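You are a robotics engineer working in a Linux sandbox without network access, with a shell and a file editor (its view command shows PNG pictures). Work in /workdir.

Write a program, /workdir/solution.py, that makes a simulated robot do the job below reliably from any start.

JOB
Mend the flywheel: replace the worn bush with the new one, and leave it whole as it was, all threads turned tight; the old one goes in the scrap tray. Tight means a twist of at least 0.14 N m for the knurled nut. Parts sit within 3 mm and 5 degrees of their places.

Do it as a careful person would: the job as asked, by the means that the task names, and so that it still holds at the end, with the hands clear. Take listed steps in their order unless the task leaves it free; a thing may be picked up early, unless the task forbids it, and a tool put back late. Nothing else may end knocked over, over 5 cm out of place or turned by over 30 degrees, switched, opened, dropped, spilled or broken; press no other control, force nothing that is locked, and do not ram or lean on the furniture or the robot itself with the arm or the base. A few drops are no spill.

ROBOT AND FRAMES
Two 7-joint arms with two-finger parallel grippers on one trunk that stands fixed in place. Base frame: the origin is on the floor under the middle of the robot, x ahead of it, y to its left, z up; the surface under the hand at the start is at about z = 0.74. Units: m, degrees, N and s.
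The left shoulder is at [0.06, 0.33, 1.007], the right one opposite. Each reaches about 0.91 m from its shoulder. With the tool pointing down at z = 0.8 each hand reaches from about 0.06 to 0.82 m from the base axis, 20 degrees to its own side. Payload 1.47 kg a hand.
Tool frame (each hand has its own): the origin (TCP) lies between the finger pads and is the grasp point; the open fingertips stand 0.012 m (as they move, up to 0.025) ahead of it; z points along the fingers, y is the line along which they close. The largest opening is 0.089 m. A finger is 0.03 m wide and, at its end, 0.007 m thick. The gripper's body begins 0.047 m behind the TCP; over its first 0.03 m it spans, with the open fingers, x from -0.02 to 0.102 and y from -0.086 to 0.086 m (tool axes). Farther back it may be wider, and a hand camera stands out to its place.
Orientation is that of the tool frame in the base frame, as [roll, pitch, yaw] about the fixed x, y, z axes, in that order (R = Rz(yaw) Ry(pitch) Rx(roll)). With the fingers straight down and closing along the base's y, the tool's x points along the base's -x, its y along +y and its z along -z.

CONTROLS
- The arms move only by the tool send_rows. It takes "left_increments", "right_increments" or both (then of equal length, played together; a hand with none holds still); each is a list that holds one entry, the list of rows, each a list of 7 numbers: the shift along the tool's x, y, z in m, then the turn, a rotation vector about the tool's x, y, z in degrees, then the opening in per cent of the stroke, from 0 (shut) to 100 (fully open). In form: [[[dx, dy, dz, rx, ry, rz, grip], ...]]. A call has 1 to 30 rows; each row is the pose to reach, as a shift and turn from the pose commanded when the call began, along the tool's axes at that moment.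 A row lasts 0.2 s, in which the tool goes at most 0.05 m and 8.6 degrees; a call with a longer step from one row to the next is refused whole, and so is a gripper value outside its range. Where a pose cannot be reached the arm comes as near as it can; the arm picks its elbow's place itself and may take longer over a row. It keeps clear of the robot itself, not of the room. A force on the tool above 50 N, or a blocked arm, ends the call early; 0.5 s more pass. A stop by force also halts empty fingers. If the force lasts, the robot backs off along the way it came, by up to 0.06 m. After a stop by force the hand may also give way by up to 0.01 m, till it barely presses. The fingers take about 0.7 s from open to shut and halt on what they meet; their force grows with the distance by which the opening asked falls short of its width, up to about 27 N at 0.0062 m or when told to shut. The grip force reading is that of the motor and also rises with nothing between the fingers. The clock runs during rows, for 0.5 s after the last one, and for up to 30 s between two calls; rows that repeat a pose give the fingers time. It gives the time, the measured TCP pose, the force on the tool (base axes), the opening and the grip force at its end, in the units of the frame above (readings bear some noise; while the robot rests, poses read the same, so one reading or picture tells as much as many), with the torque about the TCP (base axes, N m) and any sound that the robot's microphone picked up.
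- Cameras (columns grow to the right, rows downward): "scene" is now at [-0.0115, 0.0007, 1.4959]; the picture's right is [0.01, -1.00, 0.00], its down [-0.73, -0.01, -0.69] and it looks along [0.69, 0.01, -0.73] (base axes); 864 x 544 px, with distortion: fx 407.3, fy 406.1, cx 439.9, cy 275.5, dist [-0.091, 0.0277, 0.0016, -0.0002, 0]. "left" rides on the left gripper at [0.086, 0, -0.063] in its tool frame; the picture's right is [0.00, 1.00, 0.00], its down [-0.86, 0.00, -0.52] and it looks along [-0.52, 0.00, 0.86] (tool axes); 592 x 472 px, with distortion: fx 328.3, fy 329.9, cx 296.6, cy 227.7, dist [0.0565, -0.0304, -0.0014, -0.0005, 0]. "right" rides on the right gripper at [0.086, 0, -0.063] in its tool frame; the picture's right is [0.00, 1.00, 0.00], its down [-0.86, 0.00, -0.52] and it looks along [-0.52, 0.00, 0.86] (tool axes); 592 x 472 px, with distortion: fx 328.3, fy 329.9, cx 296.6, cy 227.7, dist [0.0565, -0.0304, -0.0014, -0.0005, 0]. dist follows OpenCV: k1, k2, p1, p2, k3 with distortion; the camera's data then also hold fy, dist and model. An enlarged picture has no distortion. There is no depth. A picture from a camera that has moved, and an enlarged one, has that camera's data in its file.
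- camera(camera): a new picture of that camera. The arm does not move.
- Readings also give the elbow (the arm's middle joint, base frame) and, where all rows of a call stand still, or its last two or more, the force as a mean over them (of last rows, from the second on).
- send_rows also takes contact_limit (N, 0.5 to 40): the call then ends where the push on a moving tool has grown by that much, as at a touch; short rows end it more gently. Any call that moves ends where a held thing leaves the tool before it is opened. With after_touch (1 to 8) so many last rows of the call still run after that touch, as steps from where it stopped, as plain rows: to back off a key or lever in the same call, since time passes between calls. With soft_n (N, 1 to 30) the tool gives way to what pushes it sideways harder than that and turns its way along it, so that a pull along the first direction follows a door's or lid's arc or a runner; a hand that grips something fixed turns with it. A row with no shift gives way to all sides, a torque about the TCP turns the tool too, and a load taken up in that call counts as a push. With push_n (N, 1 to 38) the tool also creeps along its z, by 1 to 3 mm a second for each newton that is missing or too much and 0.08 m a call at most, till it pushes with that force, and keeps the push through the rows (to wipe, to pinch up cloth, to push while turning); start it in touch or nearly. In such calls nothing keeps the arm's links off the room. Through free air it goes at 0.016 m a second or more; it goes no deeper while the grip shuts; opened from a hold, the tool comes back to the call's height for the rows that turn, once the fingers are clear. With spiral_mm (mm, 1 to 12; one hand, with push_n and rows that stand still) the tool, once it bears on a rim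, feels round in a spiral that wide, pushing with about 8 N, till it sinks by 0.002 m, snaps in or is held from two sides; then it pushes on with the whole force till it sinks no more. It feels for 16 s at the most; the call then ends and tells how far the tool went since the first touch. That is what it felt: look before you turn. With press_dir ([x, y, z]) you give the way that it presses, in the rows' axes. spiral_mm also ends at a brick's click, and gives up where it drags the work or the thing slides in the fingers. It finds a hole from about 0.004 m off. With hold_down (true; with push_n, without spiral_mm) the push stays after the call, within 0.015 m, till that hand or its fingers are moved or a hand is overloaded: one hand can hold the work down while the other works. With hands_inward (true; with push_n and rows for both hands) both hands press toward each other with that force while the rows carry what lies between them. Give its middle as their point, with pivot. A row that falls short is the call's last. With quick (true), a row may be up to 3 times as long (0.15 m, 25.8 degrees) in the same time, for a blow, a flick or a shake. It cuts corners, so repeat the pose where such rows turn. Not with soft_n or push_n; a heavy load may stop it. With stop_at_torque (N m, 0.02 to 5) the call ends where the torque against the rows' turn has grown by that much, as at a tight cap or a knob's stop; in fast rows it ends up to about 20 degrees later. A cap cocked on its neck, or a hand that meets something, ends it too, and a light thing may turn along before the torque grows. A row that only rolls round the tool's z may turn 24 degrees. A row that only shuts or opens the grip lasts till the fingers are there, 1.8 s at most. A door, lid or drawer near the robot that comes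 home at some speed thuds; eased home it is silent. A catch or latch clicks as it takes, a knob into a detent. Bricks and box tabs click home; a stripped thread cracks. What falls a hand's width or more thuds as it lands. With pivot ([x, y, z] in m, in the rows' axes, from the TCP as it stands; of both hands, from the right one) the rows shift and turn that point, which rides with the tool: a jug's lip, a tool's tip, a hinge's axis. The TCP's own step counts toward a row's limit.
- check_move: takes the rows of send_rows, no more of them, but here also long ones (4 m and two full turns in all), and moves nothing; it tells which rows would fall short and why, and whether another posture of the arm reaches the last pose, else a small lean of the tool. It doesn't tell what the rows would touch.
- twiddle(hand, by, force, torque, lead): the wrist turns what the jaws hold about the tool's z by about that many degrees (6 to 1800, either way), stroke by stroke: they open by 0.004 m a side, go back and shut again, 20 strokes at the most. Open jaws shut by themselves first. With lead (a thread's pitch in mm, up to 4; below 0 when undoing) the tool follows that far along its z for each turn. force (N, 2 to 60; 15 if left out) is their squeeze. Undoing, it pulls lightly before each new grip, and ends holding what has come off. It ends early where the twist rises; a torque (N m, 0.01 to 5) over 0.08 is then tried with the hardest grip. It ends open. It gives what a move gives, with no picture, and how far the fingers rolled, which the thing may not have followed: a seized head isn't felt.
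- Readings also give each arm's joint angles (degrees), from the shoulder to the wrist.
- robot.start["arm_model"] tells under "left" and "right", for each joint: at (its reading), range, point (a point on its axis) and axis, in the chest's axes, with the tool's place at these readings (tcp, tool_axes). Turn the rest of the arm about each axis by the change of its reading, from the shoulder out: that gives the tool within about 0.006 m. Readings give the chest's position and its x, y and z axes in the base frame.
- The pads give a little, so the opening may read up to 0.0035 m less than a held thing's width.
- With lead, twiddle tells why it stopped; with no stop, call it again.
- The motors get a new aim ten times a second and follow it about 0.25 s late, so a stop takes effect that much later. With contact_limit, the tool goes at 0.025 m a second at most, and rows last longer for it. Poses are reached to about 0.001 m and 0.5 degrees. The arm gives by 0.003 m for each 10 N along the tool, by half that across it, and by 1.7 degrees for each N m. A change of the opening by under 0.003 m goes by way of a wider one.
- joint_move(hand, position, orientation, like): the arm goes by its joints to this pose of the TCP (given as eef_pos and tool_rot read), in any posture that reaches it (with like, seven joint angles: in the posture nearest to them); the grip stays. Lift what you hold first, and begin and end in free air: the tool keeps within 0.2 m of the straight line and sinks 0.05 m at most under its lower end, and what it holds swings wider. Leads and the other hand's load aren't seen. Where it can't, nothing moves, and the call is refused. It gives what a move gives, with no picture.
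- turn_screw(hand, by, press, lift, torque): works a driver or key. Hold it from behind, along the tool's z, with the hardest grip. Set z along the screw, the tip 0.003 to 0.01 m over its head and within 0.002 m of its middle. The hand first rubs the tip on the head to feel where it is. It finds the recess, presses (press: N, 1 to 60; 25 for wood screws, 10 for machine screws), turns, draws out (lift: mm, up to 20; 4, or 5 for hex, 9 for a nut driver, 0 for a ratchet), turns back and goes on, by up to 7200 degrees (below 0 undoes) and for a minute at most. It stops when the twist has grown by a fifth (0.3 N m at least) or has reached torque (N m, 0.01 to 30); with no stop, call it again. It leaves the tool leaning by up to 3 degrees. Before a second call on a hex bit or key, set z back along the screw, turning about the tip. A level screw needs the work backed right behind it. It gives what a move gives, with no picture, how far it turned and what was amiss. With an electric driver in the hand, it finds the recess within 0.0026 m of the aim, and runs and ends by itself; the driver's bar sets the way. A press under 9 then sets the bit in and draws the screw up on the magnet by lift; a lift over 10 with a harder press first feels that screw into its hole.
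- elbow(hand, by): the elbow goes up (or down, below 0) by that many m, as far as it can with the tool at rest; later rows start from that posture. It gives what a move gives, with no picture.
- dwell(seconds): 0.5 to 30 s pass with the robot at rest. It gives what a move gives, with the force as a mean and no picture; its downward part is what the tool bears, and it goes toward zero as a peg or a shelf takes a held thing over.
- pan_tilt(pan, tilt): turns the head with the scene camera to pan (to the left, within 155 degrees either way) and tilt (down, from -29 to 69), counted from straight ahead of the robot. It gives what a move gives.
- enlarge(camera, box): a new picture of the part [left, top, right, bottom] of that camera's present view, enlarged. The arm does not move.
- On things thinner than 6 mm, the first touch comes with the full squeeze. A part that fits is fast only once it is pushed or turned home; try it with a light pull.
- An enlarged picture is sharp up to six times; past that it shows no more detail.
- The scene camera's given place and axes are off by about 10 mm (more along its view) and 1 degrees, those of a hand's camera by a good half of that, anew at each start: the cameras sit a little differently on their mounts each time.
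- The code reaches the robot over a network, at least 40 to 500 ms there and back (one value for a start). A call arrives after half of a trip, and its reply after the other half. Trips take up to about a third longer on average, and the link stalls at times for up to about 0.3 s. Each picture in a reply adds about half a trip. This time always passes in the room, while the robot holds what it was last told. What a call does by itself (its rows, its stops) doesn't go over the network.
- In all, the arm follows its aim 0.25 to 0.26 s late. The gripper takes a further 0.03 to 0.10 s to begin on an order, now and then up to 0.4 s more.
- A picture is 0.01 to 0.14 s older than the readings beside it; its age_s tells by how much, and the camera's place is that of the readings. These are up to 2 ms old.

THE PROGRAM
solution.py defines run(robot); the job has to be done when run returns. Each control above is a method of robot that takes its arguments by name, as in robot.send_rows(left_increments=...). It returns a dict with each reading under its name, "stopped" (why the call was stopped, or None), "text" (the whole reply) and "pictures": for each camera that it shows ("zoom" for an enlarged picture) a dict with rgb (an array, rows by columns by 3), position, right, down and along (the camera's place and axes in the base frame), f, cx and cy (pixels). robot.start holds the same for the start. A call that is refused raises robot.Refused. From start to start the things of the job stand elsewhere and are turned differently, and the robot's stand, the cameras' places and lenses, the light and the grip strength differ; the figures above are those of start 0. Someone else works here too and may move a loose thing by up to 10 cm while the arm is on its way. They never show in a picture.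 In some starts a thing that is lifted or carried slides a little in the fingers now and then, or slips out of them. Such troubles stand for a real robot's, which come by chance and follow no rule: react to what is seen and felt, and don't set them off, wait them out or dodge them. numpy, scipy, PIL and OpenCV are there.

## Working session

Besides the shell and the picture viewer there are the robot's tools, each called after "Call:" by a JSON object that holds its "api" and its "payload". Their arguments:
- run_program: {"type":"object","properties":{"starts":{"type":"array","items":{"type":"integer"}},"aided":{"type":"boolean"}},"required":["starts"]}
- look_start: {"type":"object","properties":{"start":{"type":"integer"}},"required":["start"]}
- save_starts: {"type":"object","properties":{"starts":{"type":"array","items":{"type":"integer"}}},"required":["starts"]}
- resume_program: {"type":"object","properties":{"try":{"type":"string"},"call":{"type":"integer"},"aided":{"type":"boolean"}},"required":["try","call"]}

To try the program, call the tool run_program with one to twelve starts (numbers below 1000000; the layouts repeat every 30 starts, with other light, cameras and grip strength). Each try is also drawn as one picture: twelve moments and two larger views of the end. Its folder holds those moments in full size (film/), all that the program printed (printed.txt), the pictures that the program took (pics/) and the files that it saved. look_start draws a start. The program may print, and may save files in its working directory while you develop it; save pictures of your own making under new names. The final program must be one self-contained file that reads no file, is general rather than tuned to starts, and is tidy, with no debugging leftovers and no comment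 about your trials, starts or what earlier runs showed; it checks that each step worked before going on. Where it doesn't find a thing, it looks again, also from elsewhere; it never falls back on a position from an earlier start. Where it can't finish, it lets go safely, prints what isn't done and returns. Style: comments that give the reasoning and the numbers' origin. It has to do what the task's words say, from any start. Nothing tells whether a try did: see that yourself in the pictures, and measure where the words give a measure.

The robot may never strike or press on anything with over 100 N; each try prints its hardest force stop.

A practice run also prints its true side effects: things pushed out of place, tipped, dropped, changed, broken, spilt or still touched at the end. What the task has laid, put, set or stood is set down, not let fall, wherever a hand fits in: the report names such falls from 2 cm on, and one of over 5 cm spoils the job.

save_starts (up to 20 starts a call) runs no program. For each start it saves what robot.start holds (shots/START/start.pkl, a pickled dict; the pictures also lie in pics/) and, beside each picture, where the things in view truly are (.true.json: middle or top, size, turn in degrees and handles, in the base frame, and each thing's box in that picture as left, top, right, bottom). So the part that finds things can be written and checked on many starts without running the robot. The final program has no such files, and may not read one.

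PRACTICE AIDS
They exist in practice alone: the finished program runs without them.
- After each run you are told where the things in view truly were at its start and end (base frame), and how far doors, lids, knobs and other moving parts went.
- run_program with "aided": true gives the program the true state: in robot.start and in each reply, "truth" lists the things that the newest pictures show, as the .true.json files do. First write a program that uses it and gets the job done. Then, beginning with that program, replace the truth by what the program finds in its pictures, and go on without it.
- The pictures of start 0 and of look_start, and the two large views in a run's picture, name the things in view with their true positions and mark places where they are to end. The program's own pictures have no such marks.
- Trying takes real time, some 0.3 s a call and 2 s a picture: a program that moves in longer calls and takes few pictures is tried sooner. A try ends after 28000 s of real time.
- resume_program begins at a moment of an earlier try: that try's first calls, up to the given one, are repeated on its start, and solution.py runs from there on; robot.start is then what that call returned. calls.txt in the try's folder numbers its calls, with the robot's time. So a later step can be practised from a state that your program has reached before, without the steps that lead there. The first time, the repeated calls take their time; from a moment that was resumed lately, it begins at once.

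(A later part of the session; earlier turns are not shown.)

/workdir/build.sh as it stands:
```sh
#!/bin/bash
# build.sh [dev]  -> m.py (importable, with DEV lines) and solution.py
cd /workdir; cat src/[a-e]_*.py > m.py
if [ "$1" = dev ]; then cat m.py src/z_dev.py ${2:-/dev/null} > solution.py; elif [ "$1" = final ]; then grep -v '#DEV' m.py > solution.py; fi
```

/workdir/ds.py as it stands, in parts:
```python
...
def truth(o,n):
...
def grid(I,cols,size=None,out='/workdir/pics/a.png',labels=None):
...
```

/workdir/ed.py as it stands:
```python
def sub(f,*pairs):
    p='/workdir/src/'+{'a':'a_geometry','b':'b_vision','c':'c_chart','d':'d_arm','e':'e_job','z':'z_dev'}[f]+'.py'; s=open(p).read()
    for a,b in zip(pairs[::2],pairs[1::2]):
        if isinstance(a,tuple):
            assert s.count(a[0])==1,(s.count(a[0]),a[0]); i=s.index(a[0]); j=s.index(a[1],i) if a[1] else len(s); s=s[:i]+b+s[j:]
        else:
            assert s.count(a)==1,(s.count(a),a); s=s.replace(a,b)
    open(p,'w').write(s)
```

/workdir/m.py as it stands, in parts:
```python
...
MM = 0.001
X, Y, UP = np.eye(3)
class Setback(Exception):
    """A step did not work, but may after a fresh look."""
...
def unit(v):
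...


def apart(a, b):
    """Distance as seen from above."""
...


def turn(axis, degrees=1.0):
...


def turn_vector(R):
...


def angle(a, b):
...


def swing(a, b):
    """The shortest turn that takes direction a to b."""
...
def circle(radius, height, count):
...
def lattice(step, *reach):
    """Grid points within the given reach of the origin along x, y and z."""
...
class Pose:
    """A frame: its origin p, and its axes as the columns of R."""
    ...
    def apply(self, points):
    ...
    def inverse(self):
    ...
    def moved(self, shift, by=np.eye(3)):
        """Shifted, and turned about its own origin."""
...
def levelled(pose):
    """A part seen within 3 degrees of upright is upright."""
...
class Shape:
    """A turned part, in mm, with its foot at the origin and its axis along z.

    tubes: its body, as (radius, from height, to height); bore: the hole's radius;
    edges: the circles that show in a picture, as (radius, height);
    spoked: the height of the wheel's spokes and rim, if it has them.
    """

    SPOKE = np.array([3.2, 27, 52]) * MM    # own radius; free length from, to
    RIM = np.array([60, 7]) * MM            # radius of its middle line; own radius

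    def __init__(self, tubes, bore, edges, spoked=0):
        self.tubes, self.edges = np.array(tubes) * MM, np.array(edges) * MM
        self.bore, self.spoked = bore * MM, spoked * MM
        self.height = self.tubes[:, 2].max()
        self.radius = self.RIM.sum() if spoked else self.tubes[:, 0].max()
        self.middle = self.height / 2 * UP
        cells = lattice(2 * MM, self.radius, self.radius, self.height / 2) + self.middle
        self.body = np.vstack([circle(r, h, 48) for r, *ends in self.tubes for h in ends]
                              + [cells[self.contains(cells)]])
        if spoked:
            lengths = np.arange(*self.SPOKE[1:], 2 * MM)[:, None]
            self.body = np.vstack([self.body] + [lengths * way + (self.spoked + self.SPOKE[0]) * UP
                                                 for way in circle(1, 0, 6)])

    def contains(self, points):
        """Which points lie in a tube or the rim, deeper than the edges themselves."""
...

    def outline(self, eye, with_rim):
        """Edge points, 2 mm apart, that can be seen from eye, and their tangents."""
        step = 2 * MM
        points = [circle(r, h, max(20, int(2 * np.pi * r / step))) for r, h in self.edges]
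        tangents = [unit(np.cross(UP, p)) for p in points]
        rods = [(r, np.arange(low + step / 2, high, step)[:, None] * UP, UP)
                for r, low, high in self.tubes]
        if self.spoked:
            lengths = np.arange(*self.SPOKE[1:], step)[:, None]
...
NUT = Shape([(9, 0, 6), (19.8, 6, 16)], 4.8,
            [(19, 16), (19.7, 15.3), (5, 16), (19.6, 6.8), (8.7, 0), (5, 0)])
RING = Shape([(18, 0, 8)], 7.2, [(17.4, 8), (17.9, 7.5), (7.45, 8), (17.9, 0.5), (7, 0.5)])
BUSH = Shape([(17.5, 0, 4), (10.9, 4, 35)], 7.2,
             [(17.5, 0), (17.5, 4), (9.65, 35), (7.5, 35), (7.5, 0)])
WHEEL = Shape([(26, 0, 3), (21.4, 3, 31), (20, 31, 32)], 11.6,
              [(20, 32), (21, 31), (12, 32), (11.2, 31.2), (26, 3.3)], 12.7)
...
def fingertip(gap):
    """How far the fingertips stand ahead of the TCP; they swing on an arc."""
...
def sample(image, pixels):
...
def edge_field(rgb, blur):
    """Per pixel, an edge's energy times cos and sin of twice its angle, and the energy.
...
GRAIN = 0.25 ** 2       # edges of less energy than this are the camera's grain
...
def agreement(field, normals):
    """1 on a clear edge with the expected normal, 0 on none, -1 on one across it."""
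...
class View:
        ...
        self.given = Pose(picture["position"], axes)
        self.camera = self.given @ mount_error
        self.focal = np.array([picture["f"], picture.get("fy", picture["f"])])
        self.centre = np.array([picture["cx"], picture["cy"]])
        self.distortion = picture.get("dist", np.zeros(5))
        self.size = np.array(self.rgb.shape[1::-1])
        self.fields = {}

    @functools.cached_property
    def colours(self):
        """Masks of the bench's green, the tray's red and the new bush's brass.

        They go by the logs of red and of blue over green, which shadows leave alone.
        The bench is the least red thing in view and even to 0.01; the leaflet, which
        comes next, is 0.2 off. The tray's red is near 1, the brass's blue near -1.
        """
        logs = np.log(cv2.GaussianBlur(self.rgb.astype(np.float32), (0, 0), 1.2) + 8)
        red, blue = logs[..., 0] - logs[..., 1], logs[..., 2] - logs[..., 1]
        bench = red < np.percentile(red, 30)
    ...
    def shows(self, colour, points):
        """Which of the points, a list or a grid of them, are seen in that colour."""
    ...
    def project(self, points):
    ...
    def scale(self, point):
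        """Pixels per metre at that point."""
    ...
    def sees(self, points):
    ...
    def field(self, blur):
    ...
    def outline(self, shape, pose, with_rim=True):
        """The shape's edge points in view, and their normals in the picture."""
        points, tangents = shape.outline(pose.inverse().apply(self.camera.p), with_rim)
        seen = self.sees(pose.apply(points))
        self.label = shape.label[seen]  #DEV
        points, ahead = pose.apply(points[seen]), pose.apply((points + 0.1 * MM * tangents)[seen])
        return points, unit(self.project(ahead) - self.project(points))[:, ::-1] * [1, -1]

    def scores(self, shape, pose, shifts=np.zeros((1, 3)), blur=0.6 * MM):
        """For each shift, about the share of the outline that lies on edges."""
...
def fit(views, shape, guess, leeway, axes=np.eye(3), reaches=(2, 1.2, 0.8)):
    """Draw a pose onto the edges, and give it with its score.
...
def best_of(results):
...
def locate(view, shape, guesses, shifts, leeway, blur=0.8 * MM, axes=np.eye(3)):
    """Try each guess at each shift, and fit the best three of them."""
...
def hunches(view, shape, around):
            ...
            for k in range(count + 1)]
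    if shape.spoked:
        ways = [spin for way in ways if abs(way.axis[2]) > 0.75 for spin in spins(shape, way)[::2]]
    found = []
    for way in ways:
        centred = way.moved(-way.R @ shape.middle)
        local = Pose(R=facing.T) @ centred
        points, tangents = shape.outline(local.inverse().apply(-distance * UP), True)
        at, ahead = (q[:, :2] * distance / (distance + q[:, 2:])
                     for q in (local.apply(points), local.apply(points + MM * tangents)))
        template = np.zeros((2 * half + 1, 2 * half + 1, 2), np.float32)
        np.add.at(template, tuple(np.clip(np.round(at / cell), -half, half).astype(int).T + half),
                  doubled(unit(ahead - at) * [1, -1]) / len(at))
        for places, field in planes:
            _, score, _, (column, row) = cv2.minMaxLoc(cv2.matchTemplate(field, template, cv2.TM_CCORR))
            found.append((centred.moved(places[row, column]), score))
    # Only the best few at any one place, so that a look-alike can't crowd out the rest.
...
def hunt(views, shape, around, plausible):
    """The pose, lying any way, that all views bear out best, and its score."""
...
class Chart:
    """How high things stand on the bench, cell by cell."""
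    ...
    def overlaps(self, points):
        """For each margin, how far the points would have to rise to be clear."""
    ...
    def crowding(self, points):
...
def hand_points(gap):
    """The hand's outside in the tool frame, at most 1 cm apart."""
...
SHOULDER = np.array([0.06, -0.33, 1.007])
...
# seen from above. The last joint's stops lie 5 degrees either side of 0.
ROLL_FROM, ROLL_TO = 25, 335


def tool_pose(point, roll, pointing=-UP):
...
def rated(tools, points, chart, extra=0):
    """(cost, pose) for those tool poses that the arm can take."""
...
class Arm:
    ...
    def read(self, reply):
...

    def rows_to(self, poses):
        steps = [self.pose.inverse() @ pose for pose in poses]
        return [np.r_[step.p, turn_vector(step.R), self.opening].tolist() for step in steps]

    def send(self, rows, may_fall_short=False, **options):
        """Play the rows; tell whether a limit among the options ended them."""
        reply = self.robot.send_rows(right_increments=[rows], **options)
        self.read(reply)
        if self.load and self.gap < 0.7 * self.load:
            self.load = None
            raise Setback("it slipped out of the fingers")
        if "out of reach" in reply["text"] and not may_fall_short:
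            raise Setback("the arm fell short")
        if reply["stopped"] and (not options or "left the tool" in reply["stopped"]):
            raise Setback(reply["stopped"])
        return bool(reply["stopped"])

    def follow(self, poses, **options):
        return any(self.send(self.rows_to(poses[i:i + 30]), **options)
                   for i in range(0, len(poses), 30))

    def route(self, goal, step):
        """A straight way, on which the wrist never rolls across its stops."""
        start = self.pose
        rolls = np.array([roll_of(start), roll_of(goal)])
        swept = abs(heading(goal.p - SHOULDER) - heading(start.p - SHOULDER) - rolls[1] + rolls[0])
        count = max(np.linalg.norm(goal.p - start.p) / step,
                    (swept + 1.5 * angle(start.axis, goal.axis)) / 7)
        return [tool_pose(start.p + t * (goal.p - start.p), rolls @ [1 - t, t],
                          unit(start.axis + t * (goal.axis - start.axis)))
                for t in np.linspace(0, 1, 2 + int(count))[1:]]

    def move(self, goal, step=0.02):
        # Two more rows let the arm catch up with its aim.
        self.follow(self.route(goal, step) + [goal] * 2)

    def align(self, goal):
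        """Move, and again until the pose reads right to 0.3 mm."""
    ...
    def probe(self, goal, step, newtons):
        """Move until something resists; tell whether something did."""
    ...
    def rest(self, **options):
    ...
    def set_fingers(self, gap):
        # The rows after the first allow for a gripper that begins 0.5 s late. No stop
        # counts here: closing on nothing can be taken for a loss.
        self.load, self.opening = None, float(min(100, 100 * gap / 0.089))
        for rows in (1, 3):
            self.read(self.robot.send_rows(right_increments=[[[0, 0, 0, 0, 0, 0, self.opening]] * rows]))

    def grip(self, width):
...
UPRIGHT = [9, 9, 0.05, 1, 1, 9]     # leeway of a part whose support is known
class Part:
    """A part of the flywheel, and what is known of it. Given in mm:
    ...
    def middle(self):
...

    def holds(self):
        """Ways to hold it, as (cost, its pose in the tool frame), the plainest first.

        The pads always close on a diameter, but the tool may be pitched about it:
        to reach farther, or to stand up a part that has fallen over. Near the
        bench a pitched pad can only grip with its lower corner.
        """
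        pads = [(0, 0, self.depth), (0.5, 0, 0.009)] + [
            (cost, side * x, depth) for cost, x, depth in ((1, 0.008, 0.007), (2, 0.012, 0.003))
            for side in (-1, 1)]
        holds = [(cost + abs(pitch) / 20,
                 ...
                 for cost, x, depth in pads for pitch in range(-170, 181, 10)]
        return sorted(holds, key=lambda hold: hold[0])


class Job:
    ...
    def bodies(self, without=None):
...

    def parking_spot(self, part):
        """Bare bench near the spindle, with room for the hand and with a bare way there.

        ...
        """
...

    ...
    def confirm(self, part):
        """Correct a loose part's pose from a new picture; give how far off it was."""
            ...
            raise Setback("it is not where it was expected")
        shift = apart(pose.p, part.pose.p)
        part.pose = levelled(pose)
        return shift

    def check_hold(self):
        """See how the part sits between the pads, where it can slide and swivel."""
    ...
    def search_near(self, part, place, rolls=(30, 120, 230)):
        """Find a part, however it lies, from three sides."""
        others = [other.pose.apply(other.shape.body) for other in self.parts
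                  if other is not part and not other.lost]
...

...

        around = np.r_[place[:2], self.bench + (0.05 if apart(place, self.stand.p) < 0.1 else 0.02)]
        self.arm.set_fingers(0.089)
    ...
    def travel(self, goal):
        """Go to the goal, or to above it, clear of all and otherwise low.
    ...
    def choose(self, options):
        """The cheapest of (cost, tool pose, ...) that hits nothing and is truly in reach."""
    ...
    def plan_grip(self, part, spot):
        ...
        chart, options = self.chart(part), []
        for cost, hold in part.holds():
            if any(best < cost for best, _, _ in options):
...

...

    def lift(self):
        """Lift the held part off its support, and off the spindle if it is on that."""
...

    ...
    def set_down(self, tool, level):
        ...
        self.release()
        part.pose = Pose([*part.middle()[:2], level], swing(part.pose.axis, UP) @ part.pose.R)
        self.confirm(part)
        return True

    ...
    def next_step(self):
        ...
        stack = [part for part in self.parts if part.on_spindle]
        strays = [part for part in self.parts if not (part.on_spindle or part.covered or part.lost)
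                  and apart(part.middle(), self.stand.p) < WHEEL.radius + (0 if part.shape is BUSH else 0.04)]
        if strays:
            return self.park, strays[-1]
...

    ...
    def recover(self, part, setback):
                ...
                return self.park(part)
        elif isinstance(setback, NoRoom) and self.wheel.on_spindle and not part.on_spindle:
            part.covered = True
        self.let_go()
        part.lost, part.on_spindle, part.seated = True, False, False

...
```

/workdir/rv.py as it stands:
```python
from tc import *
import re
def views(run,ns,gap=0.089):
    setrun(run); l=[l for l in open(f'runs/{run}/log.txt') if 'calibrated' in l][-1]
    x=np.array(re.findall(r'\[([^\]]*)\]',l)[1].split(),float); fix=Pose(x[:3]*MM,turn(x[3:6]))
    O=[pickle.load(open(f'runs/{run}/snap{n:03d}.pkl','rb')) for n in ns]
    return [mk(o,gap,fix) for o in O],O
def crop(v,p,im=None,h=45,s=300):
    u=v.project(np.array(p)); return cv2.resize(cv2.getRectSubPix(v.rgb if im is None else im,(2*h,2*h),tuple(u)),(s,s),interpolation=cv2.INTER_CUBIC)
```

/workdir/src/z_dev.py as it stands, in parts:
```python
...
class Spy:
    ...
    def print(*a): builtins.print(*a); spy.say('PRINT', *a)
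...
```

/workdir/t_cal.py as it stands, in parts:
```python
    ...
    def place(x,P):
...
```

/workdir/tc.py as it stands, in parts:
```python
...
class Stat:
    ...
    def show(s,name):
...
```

```bash
cd /workdir; cat > /tmp/e4.py <<'EOF'
from ed import sub
sub('d',
('    def rows_to(self, poses):','    def route(self, goal, step):'),
'''    def rows_to(self, poses):
        rows, last = [], np.zeros(3)
        for pose in poses:
            step = self.pose.inverse() @ pose
            vector = turn_vector(step.R)
            # Past half a turn, the vector has to keep its direction.
            last = vector - 360 * unit(vector) if np.linalg.norm(vector - last) > 180 else vector
            rows.append(np.r_[step.p, last, self.opening].tolist())
        return rows

    def send(self, rows, may_fall_short=False, **options):
        """Play the rows; tell what ended them early, if that was to be expected."""
        reply = self.robot.send_rows(right_increments=[rows], **options)
        self.read(reply)
        stopped = reply["stopped"] or ""
        if self.load and self.gap < 0.7 * self.load:
            self.load = None
            raise Setback("it slipped out of the fingers")
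        if "out of reach" in reply["text"] and not may_fall_short:
            raise Setback("the arm fell short")
        if self.load if LOSS in stopped else stopped and not options:
            raise Setback(stopped)
        return stopped

    def follow(self, poses, **options):
        """Pass through the poses; tell whether a limit among the options ended that."""
        while poses:
            stopped, done = self.send(self.rows_to(poses[:30]), **options), 30
            if LOSS in stopped:
                done = np.argmin([np.linalg.norm(np.c_[pose.p - self.pose.p, pose.R - self.pose.R])
                                  for pose in poses[:30]])
            elif stopped:
                return True
            poses = poses[done:]
        return False

''',
'ROLL_FROM, ROLL_TO = 25, 335\n','''ROLL_FROM, ROLL_TO = 25, 335
LOSS = "left the tool"      # the robot also stops so after the fingers have shut on air
''',
'''        # The rows after the first allow for a gripper that begins 0.5 s late. No stop
        # counts here: closing on nothing can be taken for a loss.
        self.load, self.opening = None, float(min(100, 100 * gap / 0.089))
        for rows in (1, 3):
            self.read(self.robot.send_rows(right_increments=[[[0, 0, 0, 0, 0, 0, self.opening]] * rows]))
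''','''        self.load, self.opening = None, float(min(100, 100 * gap / 0.089))
        self.rest()
        self.rest()     # the gripper may begin 0.5 s late
''')
sub('a',
'''    spoked: the height of the wheel's spokes and rim, if it has them.
''','''    spoked: the height of the wheel's spokes and rim, if it has them;
    polished: whether its faces are mirrors.
''',
'def __init__(self, tubes, bore, edges, spoked=0):','def __init__(self, tubes, bore, edges, spoked=0, polished=False):',
'self.bore, self.spoked = bore * MM, spoked * MM','self.bore, self.spoked, self.polished = bore * MM, spoked * MM, polished',
'(8.7, 0), (5, 0)])','(8.7, 0), (5, 0)], polished=True)',
'RING = Shape([(18, 0, 8)], 7.2, [(17.4, 8), (17.9, 7.5), (7.45, 8), (17.9, 0.5), (7, 0.5)])',
'RING = Shape([(18, 0, 8)], 7.2,\n             [(17.4, 8), (17.9, 7.5), (7.45, 8), (17.9, 0.5), (7, 0.5)], polished=True)')
sub('b','''        seen = self.sees(pose.apply(points))
''','''        seen = self.sees(pose.apply(points)) & shape.distinct(points, pose)
''',
'''        at, ahead = (q[:, :2]''','''        points, tangents = (each[shape.distinct(points, way)] for each in (points, tangents))
        at, ahead = (q[:, :2]''')
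sub('a','''    def outline(self, eye, with_rim):''','''    def distinct(self, points, pose):
        """On edge, a polished part mirrors the bench, and its lower half fades into it."""
        return ((points - self.middle) @ pose.R[2] > 2 * MM) | (not self.polished or abs(pose.axis[2]) > 0.35)

    def outline(self, eye, with_rim):''')
sub('e',
'''    def holds(self):
        """Ways''','''    @functools.cached_property
    def holds(self):
        """Ways''',
'''        return sorted(holds, key=lambda hold: hold[0])
''','''        return sorted((hold for hold in holds if self.fits_in(hold[1])), key=lambda hold: hold[0])

    def fits_in(self, hold):
        """Whether the fingers pass by all that is wider than the gripped place."""
        x, y, z = hold.apply(self.shape.body).T
        return not np.any((abs(y) > self.width / 2 + MM) & (abs(x) < 0.017) & (z < fingertip(self.width)))
''',
'in part.holds():','in part.holds:',
('        others = [other.pose.apply(other.shape.body) for other in self.parts','        around = np.r_[place[:2]'),
'''        others = self.bodies(part)
        supports = Chart(np.full_like(self.ground, self.bench), others)

        def plausible(pose):
            """It rests on something, takes no other thing's place, and has the right colour."""
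            body = pose.apply(part.shape.body)
            overlap = part.shape.contains(pose.inverse().apply(np.vstack(others))).sum()
            brass = np.mean([view.shows("brass", body[None, ::10]) for view in views])
            return (body[:, 2].min() > self.bench - 0.005 and supports.overlaps(body)[1] > -0.007
                    and overlap < 0.15 * len(body) and (brass > 0.25) == (part is self.new))

''',
'''        part.pose = Pose([*part.middle()[:2], level], swing(part.pose.axis, UP) @ part.pose.R)
        self.confirm(part)
''','''        if angle(part.pose.axis, UP) < 45:
            part.pose = Pose([*part.middle()[:2], level], swing(part.pose.axis, UP) @ part.pose.R)
        self.confirm(part)
''',
'''    def lift(self):''','''    def drag_clear(self, part):
        """Where the fingers find no room beside a part, drag it out with their tips on its top."""
        arm, chart, body = self.arm, self.chart(part), part.pose.apply(part.shape.body)
        top = body[body[:, 2] > body[:, 2].max() - MM].mean(0)
        way = min(circle(0.035, 0, 24), key=lambda way: sum(
            chart.crowding(body + share * way + 0.003 * UP) for share in (0.3, 0.6, 1)) + apart(top + way, SHOULDER))
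        outward = unit((top - SHOULDER) * [1, 1, 0])
        tools = [tool_pose(top - fingertip(0) * pointing, roll, pointing) for roll in range(30, 331, 15)
                 for pointing in (unit(lean * outward - UP) for lean in (0, 0.3, 0.6))]
        tool, = self.choose(rated(tools, hand_points(0), chart))
        arm.set_fingers(0)
        self.travel(tool.moved(0.03 * UP))
        if arm.probe(tool.moved(-0.004 * UP), 0.002, 3):
            arm.follow(arm.route(arm.pose.moved(way), 0.003), push_n=5, soft_n=15)

    def lift(self):''',
'''        elif isinstance(setback, NoRoom) and self.wheel.on_spindle and not part.on_spindle:
            part.covered = True
''','''        elif isinstance(setback, NoRoom) and not part.on_spindle:
            if self.wheel.on_spindle and part.middle()[2] < self.wheel.pose.p[2] and self.strayed(part):
                part.covered = True
            else:
                with contextlib.suppress(Setback):
                    self.drag_clear(part)
''',
'''        strays = [part for part in self.parts if not (part.on_spindle or part.covered or part.lost)
                  and apart(part.middle(), self.stand.p) < WHEEL.radius + (0 if part.shape is BUSH else 0.04)]
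''','''        strays = [part for part in self.parts if self.strayed(part) and not (part.covered or part.lost)]
''',
'''    def parking_spot(self, part):''','''    def strayed(self, part):
        """Whether it lies in the wheel's way. The new bush may stand close by from the start."""
        room = WHEEL.radius + (0 if part.shape is BUSH else part.shape.radius + 0.02)
        return not part.on_spindle and apart(part.middle(), self.stand.p) < room

    def parking_spot(self, part):''')
EOF
PYTHONPATH=. python /tmp/e4.py; ./build.sh; cat > t9.py <<'EOF'
from rv import *
import time
for run,ns,n1 in(('026_start103',(171,173,175),166),('026_start101',(423,425,427),418)):
    V,O=views(run,ns); t=truth(O[0],'knurled nut'); c=np.array(t['centre'])
    def pl(p):
        z=p.apply(NUT.body)[:,2].min(); return 0.735<z<0.747
    t0=time.time(); p,q=hunt(V,NUT,c+[0.01,0.01,0],pl); print(run,((p.apply(NUT.middle)-c)*1000),angle(p.axis,UP),q,[round(v.scores(NUT,p)[0],2) for v in V],time.time()-t0)
    v=views(run,[n1],0.0556)[0][0]; p2,q=locate(v,NUT,[p],lattice(1.5*MM,.024,.024,0),UPRIGHT); print(' confirm',(p2.apply(NUT.middle)-c)*1000,q)
for p in (Part("worn bush", BUSH, 44, 22, 24, 11),Part("wheel", WHEEL, 48, 42.5, 24.5, 7.3),Part("clutch ring", RING, 80, 36, 4, 3),Part("knurled nut", NUT, 88, 39.6, 11, 7.5)): print(p.name,len(p.holds),p.holds[0][0])
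EOF
OMP_NUM_THREADS=1 python t9.py
```

```text
026_start103 [ 86.82 -34.36   6.9 ] 97.30003535221124 0.32790891510943226 [np.float64(0.19), np.float64(0.11), np.float64(0.69)] 8.013670682907104
 confirm [112.87 -32.11   6.91] -0.010720138961417977
026_start101 [ 2.69 -4.98 -0.64] 90.3067759625488 0.5194541551159674 [np.float64(0.57), np.float64(0.57), np.float64(0.43)] 8.379516363143921
 confirm [ 3.07 -5.29 -0.71] 0.6702633073406755
worn bush 114 0.0
wheel 20 2.0
clutch ring 216 0.0
knurled nut 216 0.0
```

```bash
cd /workdir; cat > t9.py <<'EOF'
from rv import *
I=[]; NUT.polished=False
for run,ns in(('026_start103',(171,173,175,267,269,271)),('026_start101',(423,425,427,519,521,523))):
    V,O=views(run,ns); t=truth(O[0],'knurled nut'); c=np.array(t['centre'])
    G=[Pose(c,turn(UP,a)@turn(Y,90))@Pose(-NUT.middle) for a in range(0,360,5)]
    g=max(G,key=lambda g:sum(v.scores(NUT,g)[0] for v in V)); p,q=fit(V,NUT,g,[1,1,1,1,1,9])
    print(run,(p.apply(NUT.middle)-c)*1000,q)
    NUT.polished=True; print([round(float(v.scores(NUT,p)[0]),2) for v in V]); NUT.polished=False
    for v in V:
        P,N=v.outline(NUT,p); A=agreement(sample(v.field(0.6*MM*v.scale(c)),v.project(P[None])),N)[0]
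        im=crop(v,c,h=40,s=320); u0=v.project(c)
        for u,a in zip((v.project(P)-u0)*4+160,A): cv2.circle(im,tuple(u.astype(int)),2,(0,255,0) if a>.5 else (255,255,0) if a>.2 else (255,0,0),-1)
        I.append(im)
grid(I,4)
EOF
OMP_NUM_THREADS=1 python t9.py
```

```text
026_start103 [-0.05  0.86 -0.45] 0.36095376359436787
[0.38, 0.44, 0.29, 0.4, 0.47, 0.31]
026_start101 [-0.47  0.34 -0.67] 0.4887568295322542
[0.61, 0.53, 0.38, 0.6, 0.56, 0.5]
```

View /workdir/pics/a.png

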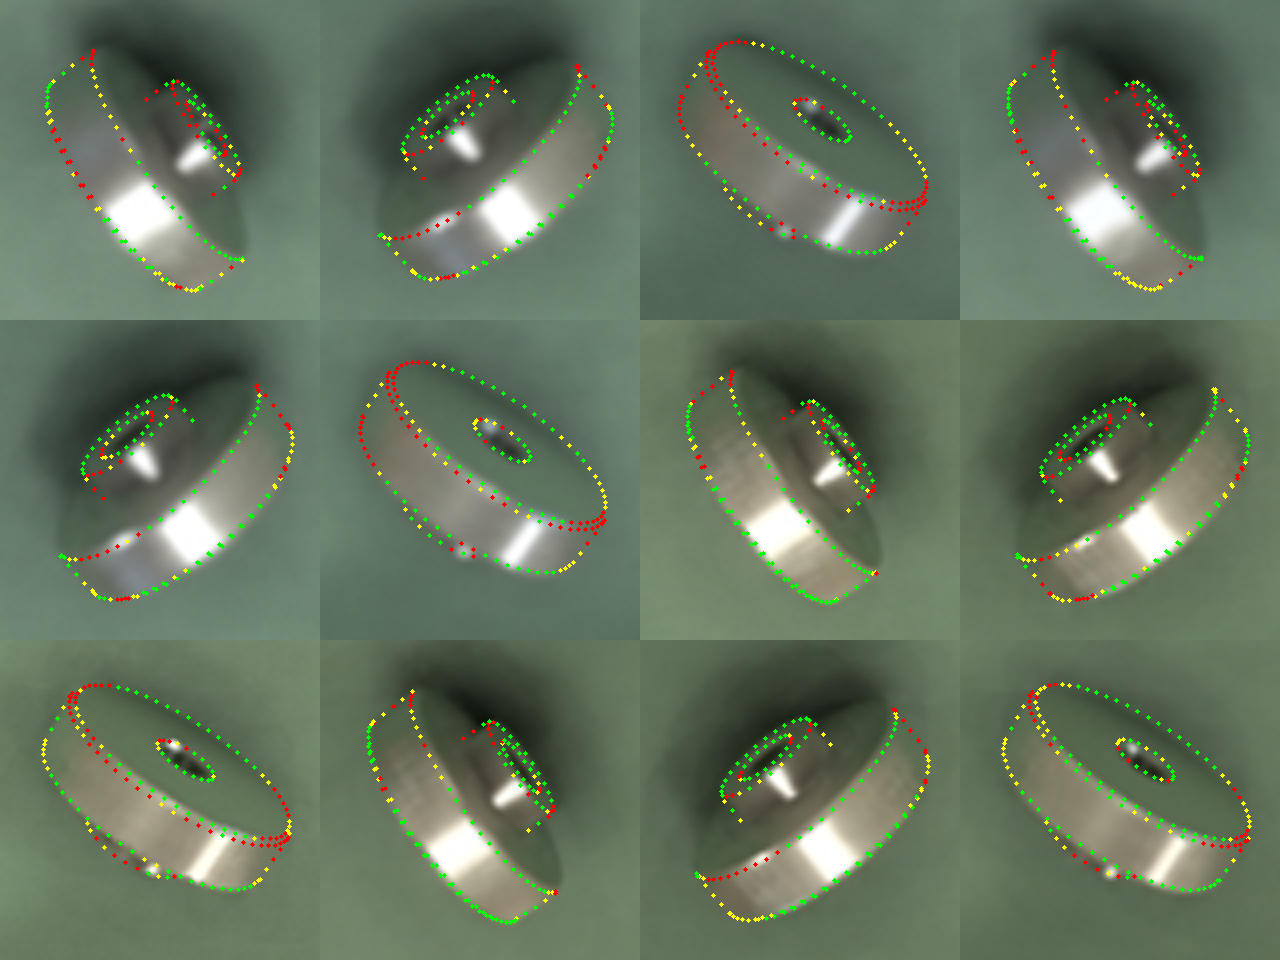

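```bash
cd /workdir; cat > /tmp/e5.py <<'EOF'
from ed import sub
sub('b',''' & shape.distinct(points, pose)''','',
'''        points, tangents = (each[shape.distinct(points, way)] for each in (points, tangents))
''','',
'def agreement(field, normals):','def agreement(field, normals, grain=GRAIN):',
'/ (field[..., 2] + GRAIN)','/ (field[..., 2] + grain)',
'''        return agreement(sample(field, self.project(points + shifts[:, None])), normals).mean(1)''',
'''        grain = FINE_GRAIN if shape.faint(pose) else GRAIN
        return agreement(sample(field, self.project(points + shifts[:, None])), normals, grain).mean(1)''',
'''are the camera's grain
''','''are the camera's grain
FINE_GRAIN = 0.08 ** 2  # the same, for a part that has none but faint edges
''')
sub('a',('    def distinct(self, points, pose):','    def outline(self, eye, with_rim):'),'''    def faint(self, pose):
        """On edge, a polished part mirrors the bench and hardly stands out from it."""
        return self.polished and abs(pose.axis[2]) < 0.2

''')
sub('e','''        return not np.any((abs(y) > self.width / 2 + MM) & (abs(x) < 0.017) & (z < fingertip(self.width)))''',
'''        beyond = abs(y) - self.width / 2
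        return not np.any((beyond > MM) & (beyond < 0.02) & (abs(x) < 0.017) & (z < fingertip(self.width)))''')
EOF
PYTHONPATH=. python /tmp/e5.py; ./build.sh; cat > t9.py <<'EOF'
from rv import *
import m,sys
m.FINE_GRAIN=float(sys.argv[1])**2
for run,ends in(('026_start103',(175,271,187,205,214,284,302)),('026_start101',(427,523,439,448,457,466))):
  for e in ends:
    V,O=views(run,(e-4,e-2,e)); c=np.array([0.513, -0.116, 0.76] if '103' in run else [0.469, -0.165, 0.76])
    ar=V[0].tool.apply(0.13*UP)
    def pl(p):
        z=p.apply(NUT.body)[:,2].min(); return 0.735<z<0.747
    p,q=hunt(V,NUT,ar,pl)
    print(sys.argv[1],run,e,round(apart(ar,c),2),*((((p.apply(NUT.middle)-c)*1000).round(),round(angle(p.axis,UP)),round(q,2),[round(float(v.scores(NUT,p)[0]),2) for v in V]) if p else ()))
EOF
export OMP_NUM_THREADS=1; python t9.py 0.08 > /tmp/a.txt & python t9.py 0.04 > /tmp/b.txt; wait; cat /tmp/a.txt /tmp/b.txt
```

```text
0.08 026_start103 175 0.0 [-6.  8. -1.] 89 0.4 [0.41, 0.39, 0.4]
0.08 026_start103 271 0.01 [135.  15.   0.] 91 0.27 [0.62, 0.2, 0.0]
0.08 026_start103 187 0.01 [  3.   0. -13.] 28 0.26 [0.4, 0.11, 0.28]
0.08 026_start103 205 0.16 [182. -64.  -4.] 50 0.22 [0.42, -0.08, 0.32]
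0.08 026_start103 214 0.21 [100. 183.  -4.] 66 0.4 [0.03, 0.63, 0.52]
0.08 026_start103 284 0.25 [-75. 242.  -1.] 111 0.35 [0.44, 0.62, -0.01]
0.08 026_start103 302 0.21 [183. 140.  -4.] 85 0.34 [0.1, 0.42, 0.49]
0.08 026_start101 427 0.01 [-1.  1. -0.] 93 0.54 [0.53, 0.54, 0.55]
0.08 026_start101 523 0.01 [-51. -72.  -2.] 113 0.35 [0.53, 0.38, 0.16]
0.08 026_start101 439 0.02 [117. -11.  -2.] 101 0.36 [0.24, 0.57, 0.27]
0.08 026_start101 448 0.37 [264. 334. -11.] 20 0.31 [0.33, 0.31, 0.28]
0.08 026_start101 457 0.15 [126.  27.   4.] 74 0.23 [0.33, 0.01, 0.35]
0.08 026_start101 466 0.27 [238. 150. -14.] 16 0.49 [0.5, 0.43, 0.54]
0.04 026_start103 175 0.0 [-6.  8. -1.] 89 0.43 [0.43, 0.41, 0.45]
0.04 026_start103 271 0.01 [ 4.  2. -2.] 48 0.24 [0.15, 0.36, 0.23]
0.04 026_start103 187 0.01 [  3.   0. -13.] 28 0.26 [0.4, 0.11, 0.28]
0.04 026_start103 205 0.16 [182. -64.  -4.] 50 0.22 [0.42, -0.08, 0.32]
0.04 026_start103 214 0.21 [185. 147.  -0.] 86 0.4 [0.19, 0.5, 0.5]
0.04 026_start103 284 0.25 [-75. 242.  -1.] 111 0.35 [0.44, 0.62, -0.01]
0.04 026_start103 302 0.21 [183. 140.  -4.] 85 0.38 [0.16, 0.46, 0.51]
0.04 026_start101 427 0.01 [-1.  1. -0.] 93 0.56 [0.54, 0.56, 0.58]
0.04 026_start101 523 0.01 [-51. -72.  -2.] 113 0.35 [0.53, 0.38, 0.16]
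0.04 026_start101 439 0.02 [117. -11.  -2.] 101 0.38 [0.25, 0.6, 0.28]
0.04 026_start101 448 0.37 [264. 334. -11.] 20 0.31 [0.33, 0.31, 0.28]
0.04 026_start101 457 0.15 [126.  27.   4.] 74 0.23 [0.33, 0.01, 0.35]
0.04 026_start101 466 0.27 [238. 150. -14.] 16 0.49 [0.5, 0.43, 0.54]
```

```bash
cd /workdir; cat > /tmp/e6.py <<'EOF'
from ed import sub
sub('b',
'def agreement(field, normals, grain=GRAIN):','def agreement(field, normals):',
'/ (field[..., 2] + grain)','/ (field[..., 2] + GRAIN)',
'''        field = self.field(blur * self.scale(pose.p))
        grain = FINE_GRAIN if shape.faint(pose) else GRAIN
        return agreement(sample(field, self.project(points + shifts[:, None])), normals, grain).mean(1)''',
'''        field = self.field(blur * self.scale(pose.p), shape.on_edge(pose))
        return agreement(sample(field, self.project(points + shifts[:, None])), normals).mean(1)''',
'''FINE_GRAIN = 0.08 ** 2  # the same, for a part that has none but faint edges
''','',
('    def field(self, blur):','    def outline(self, shape, pose'),
'''    def image(self, by_hue):
        """The picture, or else only its share of red, in which light and shade don't show."""
        if not by_hue:
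            return self.rgb
        red, green, _ = cv2.split(self.rgb.astype(np.float32) + 8)
        return np.dstack([100 * np.minimum(red / green, 1.1) ** 4] * 3)

    def field(self, blur, by_hue):
        key = max(1.0, round(2 * blur) / 2), by_hue
        if key not in self.fields:
            self.fields[key] = edge_field(self.image(by_hue), key[0])
        return self.fields[key]

''',
'self.field(0.3 * MM * scale)','self.field(0.3 * MM * scale, shape.on_edge(pose))',
'''        seen = self.sees(pose.apply(points))
''','''        seen = self.sees(pose.apply(points)) & shape.distinct(points, pose)
''',
'''        at, ahead = (q[:, :2]''','''        points, tangents = (each[shape.distinct(points, way)] for each in (points, tangents))
        at, ahead = (q[:, :2]''',
('    planes = []','    # Axis directions'),
'''    planes = {False: [], True: []}
    for share in (0.85, 0.95, 1.05, 1.17):
        points = Pose(eye + share * (around - eye), facing).apply(grid)
        pixels, seen = view.project(points), view.sees(points)[..., None]
        for by_hue in planes:
            field = edge_field(sample(cv2.blur(view.image(by_hue), (3, 3)), pixels), 1.0)
            planes[by_hue].append((points[half:, half:], field[..., :2] / (field[..., 2:] + GRAIN) * seen))
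''',
'for places, field in planes:','for places, field in planes[shape.on_edge(way)]:')
sub('a',('    def faint(self, pose):','    def outline(self, eye, with_rim):'),'''    def on_edge(self, pose):
        """On edge, a polished part mirrors the bench: only its upper half stands out, by hue."""
        return bool(self.polished and abs(pose.axis[2]) < 0.25)

    def distinct(self, points, pose):
        return (unit(points * [1, 1, 0]) @ pose.R[2] > 0.4) | (not self.on_edge(pose))

''')
EOF
PYTHONPATH=. python /tmp/e6.py; ./build.sh; cat > t9.py <<'EOF'
from rv import *
import m,sys
for run,ends in[(('026_start103',(175,271,187,205,214,284,302)),('026_start101',(427,523,439,448,457,466)))[int(sys.argv[1])]]:
  for e in ends:
    V,O=views(run,(e-4,e-2,e)); c=np.array([0.513, -0.116, 0.76] if '103' in run else [0.469, -0.165, 0.76])
    ar=V[0].tool.apply(0.13*UP)
    def pl(p):
        z=p.apply(NUT.body)[:,2].min(); return 0.735<z<0.747
    p,q=hunt(V,NUT,ar,pl)
    print(run,e,round(apart(ar,c),2),*((((p.apply(NUT.middle)-c)*1000).round(),p.axis,round(q,2),[round(float(v.scores(NUT,p)[0]),2) for v in V]) if p else ()))
EOF
export OMP_NUM_THREADS=1; python t9.py 0 > /tmp/a.txt & python t9.py 1 > /tmp/b.txt; wait; cat /tmp/a.txt /tmp/b.txt
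```

```text
026_start103 175 0.0 [-0.  1. -0.] [ 0.55 -0.84 -0.04] 0.59 [0.51, 0.52, 0.73]
026_start103 271 0.01 [-0.  1. -0.] [ 0.54 -0.84 -0.03] 0.62 [0.54, 0.58, 0.73]
026_start103 187 0.01 [-0.  2. -0.] [ 0.55 -0.83 -0.05] 0.63 [0.53, 0.62, 0.74]
026_start103 205 0.16
026_start103 214 0.21 [100. 183.  -4.] [-0.84  0.37  0.41] 0.4 [0.03, 0.63, 0.52]
026_start103 284 0.25 [-89. 216.   5.] [ 0.64 -0.76  0.09] 0.34 [0.26, 0.04, 0.72]
026_start103 302 0.21 [ -1. 141.   6.] [ 0.66 -0.64 -0.38] 0.3 [0.17, 0.41, 0.33]
026_start101 427 0.01 [-0.  0. -1.] [ 0.5  -0.87 -0.02] 0.65 [0.59, 0.65, 0.69]
026_start101 523 0.01 [-1.  1. -0.] [ 0.51 -0.86 -0.01] 0.68 [0.64, 0.69, 0.71]
026_start101 439 0.02 [ 3. -5.  0.] [-0.51  0.86 -0.03] 0.52 [0.53, 0.42, 0.62]
026_start101 448 0.37 [152. 441.  -8.] [ 0.33 -0.    0.94] 0.36 [0.26, 0.49, 0.33]
026_start101 457 0.15 [207. -54.   1.] [ 0.97 -0.14  0.19] 0.31 [0.44, 0.42, 0.06]
026_start101 466 0.27 [238. 150. -14.] [-0.25 -0.12  0.96] 0.49 [0.5, 0.43, 0.54]
```

```bash
cd /workdir; cat > /tmp/e7.py <<'EOF'
from ed import sub
sub('b',
('    fits = [fit(views, shape, pose, [10] * 3','def find_tray'),
'''    guesses = [pose for pose, _ in tried[:12]]
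    # On edge, the nut's band looks the same whichever side the collar is on.
    reverse = Pose(shape.tubes[-1, 1:].sum() * UP, turn(X, 180))
    guesses += [pose @ reverse for pose in guesses if shape.on_edge(pose)][:3]
    fits = [fit(views, shape, pose, [10] * 3 + [20] * 3, reaches=(4, 3, 2, 1.5, 1, 0.8)) for pose in guesses]
    return best_of([result for result in fits if plausible(result[0])] + [(None, 0)])


''')
EOF
PYTHONPATH=. python /tmp/e7.py; ./build.sh; sed -i 's/(175,271,187,205,214,284,302)/(175,271,187)/; s/(427,523,439,448,457,466)/(427,523,439)/' t9.py
cat >> t9.py <<'EOF'
v=views(run,[166 if '103' in run else 418],0.0556)[0][0]; p2,q=locate(v,NUT,[p],lattice(1.5*MM,.024,.024,0),UPRIGHT); print(' confirm',(p2.apply(NUT.middle)-c)*1000,q)
EOF
export OMP_NUM_THREADS=1; python t9.py 0 > /tmp/a.txt & python t9.py 1 > /tmp/b.txt; wait; cat /tmp/a.txt /tmp/b.txt
python - <<'EOF'
from m import *
for p in (Part("worn bush", BUSH, 44, 22, 24, 11),Part("wheel", WHEEL, 48, 42.5, 24.5, 7.3),Part("clutch ring", RING, 80, 36, 4, 3),Part("knurled nut", NUT, 88, 39.6, 11, 7.5)): print(p.name,len(p.holds),p.holds[0][0])
EOF
```

```text
026_start103 175 0.0 [-0.  1. -0.] [ 0.55 -0.84 -0.04] 0.59 [0.51, 0.52, 0.73]
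026_start103 271 0.01 [-0.  1. -0.] [ 0.54 -0.84 -0.03] 0.62 [0.54, 0.58, 0.73]
026_start103 187 0.01 [-0.  2. -0.] [ 0.55 -0.83 -0.05] 0.63 [0.53, 0.62, 0.74]
 confirm [ 2.71 -4.55  0.02] 0.6332791549781289
026_start101 427 0.01 [-0.  0. -1.] [ 0.5  -0.87 -0.02] 0.65 [0.59, 0.65, 0.69]
026_start101 523 0.01 [-1.  1. -0.] [ 0.51 -0.86 -0.01] 0.68 [0.64, 0.69, 0.71]
026_start101 439 0.02 [-1.  0. -0.] [ 0.5  -0.86 -0.02] 0.67 [0.56, 0.69, 0.77]
 confirm [ 1.18 -3.29 -0.06] 0.7394633632734557
worn bush 114 0.0
wheel 41 0.0
clutch ring 216 0.0
knurled nut 216 0.0
```

```bash
cd /workdir; python - <<'EOF'
from ed import sub
sub('e','''        shift = apart(pose.p, part.pose.p)
        part.pose = levelled(pose)
''','''        shift = apart(pose.p, part.pose.p)
        if part.shape.on_edge(pose) and shift < 0.008:
            return 0        # one view can mistake one edge of its band for the other
        part.pose = levelled(pose)
''')
EOF
./build.sh dev src/x_drop.py && python -c "import solution"
```

```text
(no output)
```

Call:
{"api": "run_program", "payload": {"starts": [101,103,110,102,112,114], "aided": true}}

```text
start 101: the program ran to its end; ended at 1020 s after 490 calls; force stops 0; side effects: none; picture: runs/028_start101/film.png
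truly, at the start (base frame, m): new bush middle [0.496, -0.062, 0.757], turned -79.0 degrees; spoked wheel middle [0.617, -0.203, 0.804], turned -90.0 degrees; clutch ring middle [0.617, -0.203, 0.824], turned -90.0 degrees; knurled nut middle [0.617, -0.203, 0.836], turned -90.0 degrees; scrap top [0.7, -0.023, 0.744], turned -71.0 degrees; form slice middle [0.519, 0.177, 0.75], turned -94.0 degrees; finial middle [0.627, 0.092, 0.751], turned -90.0 degrees; form slice middle [0.624, 0.177, 0.75], turned -87.0 degrees; form slice middle [0.514, 0.297, 0.75], turned -85.0 degrees; scrap tray middle [0.7, -0.023, 0.751], turned -71.0 degrees
truly, at the end (base frame, m): new bush middle [0.617, -0.203, 0.802], turned -43.0 degrees; spoked wheel middle [0.617, -0.203, 0.804], turned -90.0 degrees; clutch ring middle [0.617, -0.203, 0.824], turned -81.0 degrees; knurled nut middle [0.617, -0.203, 0.836], turned -67.0 degrees; worn bush middle [0.704, -0.016, 0.761], turned -79.0 degrees; scrap top [0.7, -0.023, 0.744], turned -71.0 degrees
INJECT knurled nut [ 0.46  -0.168  0.809] 0
knurled nut: it slipped (injected)
INJECT new bush [ 0.52  -0.09   0.822] 0
new bush: it slipped (injected)
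INJECT new bush [ 0.567 -0.148  0.856] 0
new bush: it slipped (injected)
new bush: it is not where it was expected
INJECT new bush [ 0.593 -0.153  0.892] 0
new bush: it slipped (injected)
The flywheel is mended.

start 103: the program ran to its end; ended at 965 s after 483 calls; force stops 0; side effects: none; picture: runs/028_start103/film.png
truly, at the start (base frame, m): new bush middle [0.727, -0.095, 0.757], turned 18.0 degrees; spoked wheel middle [0.667, -0.153, 0.804], turned -90.0 degrees; clutch ring middle [0.667, -0.153, 0.824], turned -90.0 degrees; knurled nut middle [0.667, -0.153, 0.836], turned -90.0 degrees; scrap top [0.649, 0.032, 0.744], turned 154.0 degrees; form slice middle [0.569, 0.227, 0.75], turned -94.0 degrees; scrap tray middle [0.649, 0.032, 0.751], turned 154.0 degrees; finial middle [0.677, 0.142, 0.751], turned -90.0 degrees; form slice middle [0.564, 0.347, 0.75], turned -85.0 degrees; form slice middle [0.674, 0.227, 0.75], turned -87.0 degrees
truly, at the end (base frame, m): new bush middle [0.667, -0.152, 0.802], turned 42.0 degrees; spoked wheel middle [0.667, -0.152, 0.804], turned -90.0 degrees; clutch ring middle [0.667, -0.152, 0.824], turned -90.0 degrees; knurled nut middle [0.667, -0.153, 0.836], turned -31.0 degrees; worn bush middle [0.652, 0.039, 0.761], turned 180.0 degrees; scrap top [0.649, 0.032, 0.744], turned 154.0 degrees
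INJECT knurled nut [ 0.598 -0.138  0.881] 25
knurled nut: it slipped (injected)
INJECT worn bush [0.648 0.039 0.82 ] 0
worn bush: it slipped (injected)
INJECT new bush [ 0.728 -0.094  0.84 ] 39
new bush: it slipped (injected)
INJECT new bush [ 0.665 -0.152  0.894] 0
new bush: it slipped (injected)
The flywheel is mended.

start 110: the program ran to its end; ended at 798 s after 424 calls; force stops 0; side effects: none; picture: runs/028_start110/film.png
truly, at the start (base frame, m): new bush middle [0.578, 0.135, 0.757], turned -56.0 degrees; spoked wheel middle [0.617, -0.103, 0.804], turned -90.0 degrees; clutch ring middle [0.617, -0.103, 0.824], turned -90.0 degrees; knurled nut middle [0.617, -0.103, 0.836], turned -90.0 degrees; scrap top [0.68, 0.041, 0.744], turned -99.0 degrees; form slice middle [0.519, 0.277, 0.75], turned -94.0 degrees; finial middle [0.627, 0.192, 0.751], turned -90.0 degrees; form slice middle [0.625, 0.277, 0.75], turned -87.0 degrees; scrap tray middle [0.68, 0.041, 0.751], turned -99.0 degrees; form slice middle [0.514, 0.397, 0.75], turned -85.0 degrees; form slice middle [0.627, 0.397, 0.75], turned -93.0 degrees; form slice middle [0.736, 0.277, 0.75], turned -95.0 degrees
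truly, at the end (base frame, m): new bush middle [0.617, -0.103, 0.802], turned 21.0 degrees; spoked wheel middle [0.618, -0.103, 0.804], turned -90.0 degrees; clutch ring middle [0.617, -0.103, 0.824], turned -91.0 degrees; knurled nut middle [0.617, -0.103, 0.836], turned -91.0 degrees; worn bush middle [0.666, 0.041, 0.768], turned -131.0 degrees; scrap top [0.684, 0.052, 0.744], turned -103.0 degrees; form slice middle [0.514, 0.397, 0.75], turned -85.0 degrees
INJECT worn bush [ 0.636 -0.051  0.875] 0
worn bush: it slipped (injected)
INJECT worn bush [0.657 0.04  0.826] 0
worn bush: it slipped (injected)
INJECT new bush [0.578 0.137 0.809] 0
new bush: it slipped (injected)
INJECT new bush [ 0.601 -0.022  0.86 ] 0
new bush: it slipped (injected)
The flywheel is mended.

start 102: the program ran to its end; ended at 874 s after 452 calls; force stops 0; side effects: none; picture: runs/028_start102/film.png
truly, at the start (base frame, m): new bush middle [0.556, 0.104, 0.757], turned 178.0 degrees; spoked wheel middle [0.667, -0.053, 0.804], turned -90.0 degrees; clutch ring middle [0.667, -0.053, 0.824], turned -90.0 degrees; knurled nut middle [0.667, -0.053, 0.836], turned -90.0 degrees; scrap top [0.535, -0.025, 0.744], turned -44.0 degrees; form slice middle [0.569, 0.327, 0.75], turned -94.0 degrees; finial middle [0.677, 0.242, 0.751], turned -90.0 degrees; scrap tray middle [0.535, -0.025, 0.751], turned -44.0 degrees; form slice middle [0.564, 0.447, 0.75], turned -85.0 degrees; form slice middle [0.675, 0.327, 0.75], turned -87.0 degrees
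truly, at the end (base frame, m): new bush middle [0.667, -0.053, 0.802], turned -53.0 degrees; spoked wheel middle [0.666, -0.053, 0.804], turned 31.0 degrees; clutch ring middle [0.667, -0.053, 0.824], turned -4.0 degrees; knurled nut middle [0.667, -0.053, 0.836], turned -90.0 degrees; worn bush middle [0.501, -0.008, 0.761], turned -158.0 degrees; scrap top [0.507, -0.013, 0.744], turned -32.0 degrees; form slice middle [0.564, 0.447, 0.75], turned -85.0 degrees
INJECT clutch ring [ 0.522 -0.117  0.849] -32
clutch ring: it slipped (injected)
INJECT worn bush [ 0.619 -0.041  0.874] 0
worn bush: it slipped (injected)
INJECT new bush [ 0.644 -0.022  0.915] -42
new bush: it slipped (injected)
INJECT wheel [ 0.67  -0.051  0.898] 0
wheel: it slipped (injected)
The flywheel is mended.

start 112: the program ran to its end; ended at 1014 s after 433 calls; force stops 0; side effects: bw ring on the floor; picture: runs/028_start112/film.png
truly, at the start (base frame, m): new bush middle [0.529, -0.143, 0.757], turned 84.0 degrees; spoked wheel middle [0.617, -0.153, 0.804], turned -90.0 degrees; clutch ring middle [0.617, -0.153, 0.824], turned -90.0 degrees; knurled nut middle [0.617, -0.153, 0.836], turned -90.0 degrees; scrap top [0.572, 0.012, 0.744], turned -81.0 degrees; form slice middle [0.519, 0.227, 0.75], turned -94.0 degrees; scrap tray middle [0.572, 0.012, 0.751], turned -81.0 degrees; finial middle [0.627, 0.142, 0.751], turned -90.0 degrees; form slice middle [0.624, 0.227, 0.75], turned -87.0 degrees; form slice middle [0.514, 0.347, 0.75], turned -85.0 degrees; form slice middle [0.627, 0.347, 0.75], turned -93.0 degrees; form slice middle [0.736, 0.227, 0.75], turned -95.0 degrees
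truly, at the end (base frame, m): new bush middle [0.617, -0.153, 0.802], turned 90.0 degrees; spoked wheel middle [0.581, -0.145, 0.8], turned 48.0 degrees; clutch ring middle [0.304, 0.398, 0.004], turned 152.0 degrees; knurled nut middle [0.481, -0.241, 0.748], turned -98.0 degrees; worn bush middle [0.553, 0.0, 0.758], turned 116.0 degrees; scrap top [0.571, 0.011, 0.744], turned -80.0 degrees; form slice middle [0.514, 0.347, 0.75], turned -85.0 degrees
INJECT wheel [ 0.576 -0.153  0.895] 0
wheel: it slipped (injected)
worn bush: it slipped out of the fingers
INJECT clutch ring [ 0.522 -0.084  0.85 ] 0
clutch ring: it slipped (injected)
INJECT clutch ring [ 0.549 -0.102  0.87 ] -39
clutch ring: it slipped (injected)
clutch ring: it is not where it was expected
clutch ring: the hand can't get there
INJECT wheel [ 0.58  -0.146  0.896] 0
wheel: it slipped (injected)
Stopped: the wheel was not found.
Not done: the wheel is not in its seat; the clutch ring is not in its seat; the knurled nut is not in its seat.

start 114: the program ran to its end; ended at 1245 s after 546 calls; force stops 0; side effects: none; picture: runs/028_start114/film.png
truly, at the start (base frame, m): new bush middle [0.571, 0.006, 0.757], turned -115.0 degrees; spoked wheel middle [0.617, -0.103, 0.804], turned -90.0 degrees; clutch ring middle [0.617, -0.103, 0.824], turned -90.0 degrees; knurled nut middle [0.617, -0.103, 0.836], turned -90.0 degrees; scrap top [0.678, 0.065, 0.744], turned -94.0 degrees; form slice middle [0.519, 0.277, 0.75], turned -94.0 degrees; finial middle [0.627, 0.192, 0.751], turned -90.0 degrees
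truly, at the end (base frame, m): new bush middle [0.617, -0.103, 0.802], turned 60.0 degrees; spoked wheel middle [0.5, 0.07, 0.756], turned -75.0 degrees; clutch ring middle [0.607, -0.073, 0.768], turned 25.0 degrees; knurled nut middle [0.46, -0.07, 0.748], turned -79.0 degrees; worn bush middle [0.677, 0.082, 0.758], turned 93.0 degrees; scrap top [0.679, 0.077, 0.744], turned -100.0 degrees; form slice middle [0.514, 0.397, 0.75], turned -85.0 degrees
INJECT clutch ring [ 0.47 -0.17  0.83] -32
clutch ring: it slipped (injected)
INJECT worn bush [ 0.636 -0.053  0.893] 0
worn bush: it slipped (injected)
worn bush: the hand can't get there
worn bush: the hand can't get there
worn bush: the hand can't get there
worn bush: the hand can't get there
worn bush: the hand can't get there
worn bush: the hand can't get there
INJECT clutch ring [ 0.585 -0.122  0.901] 41
clutch ring: the arm fell short
INJECT clutch ring [ 0.606 -0.088  0.884] 0
clutch ring: it slipped (injected)
clutch ring: the hand can't get there
Stopped: the clutch ring was not found.
Not done: the wheel is not in its seat; the clutch ring is not in its seat; the knurled nut is not in its seat.
```

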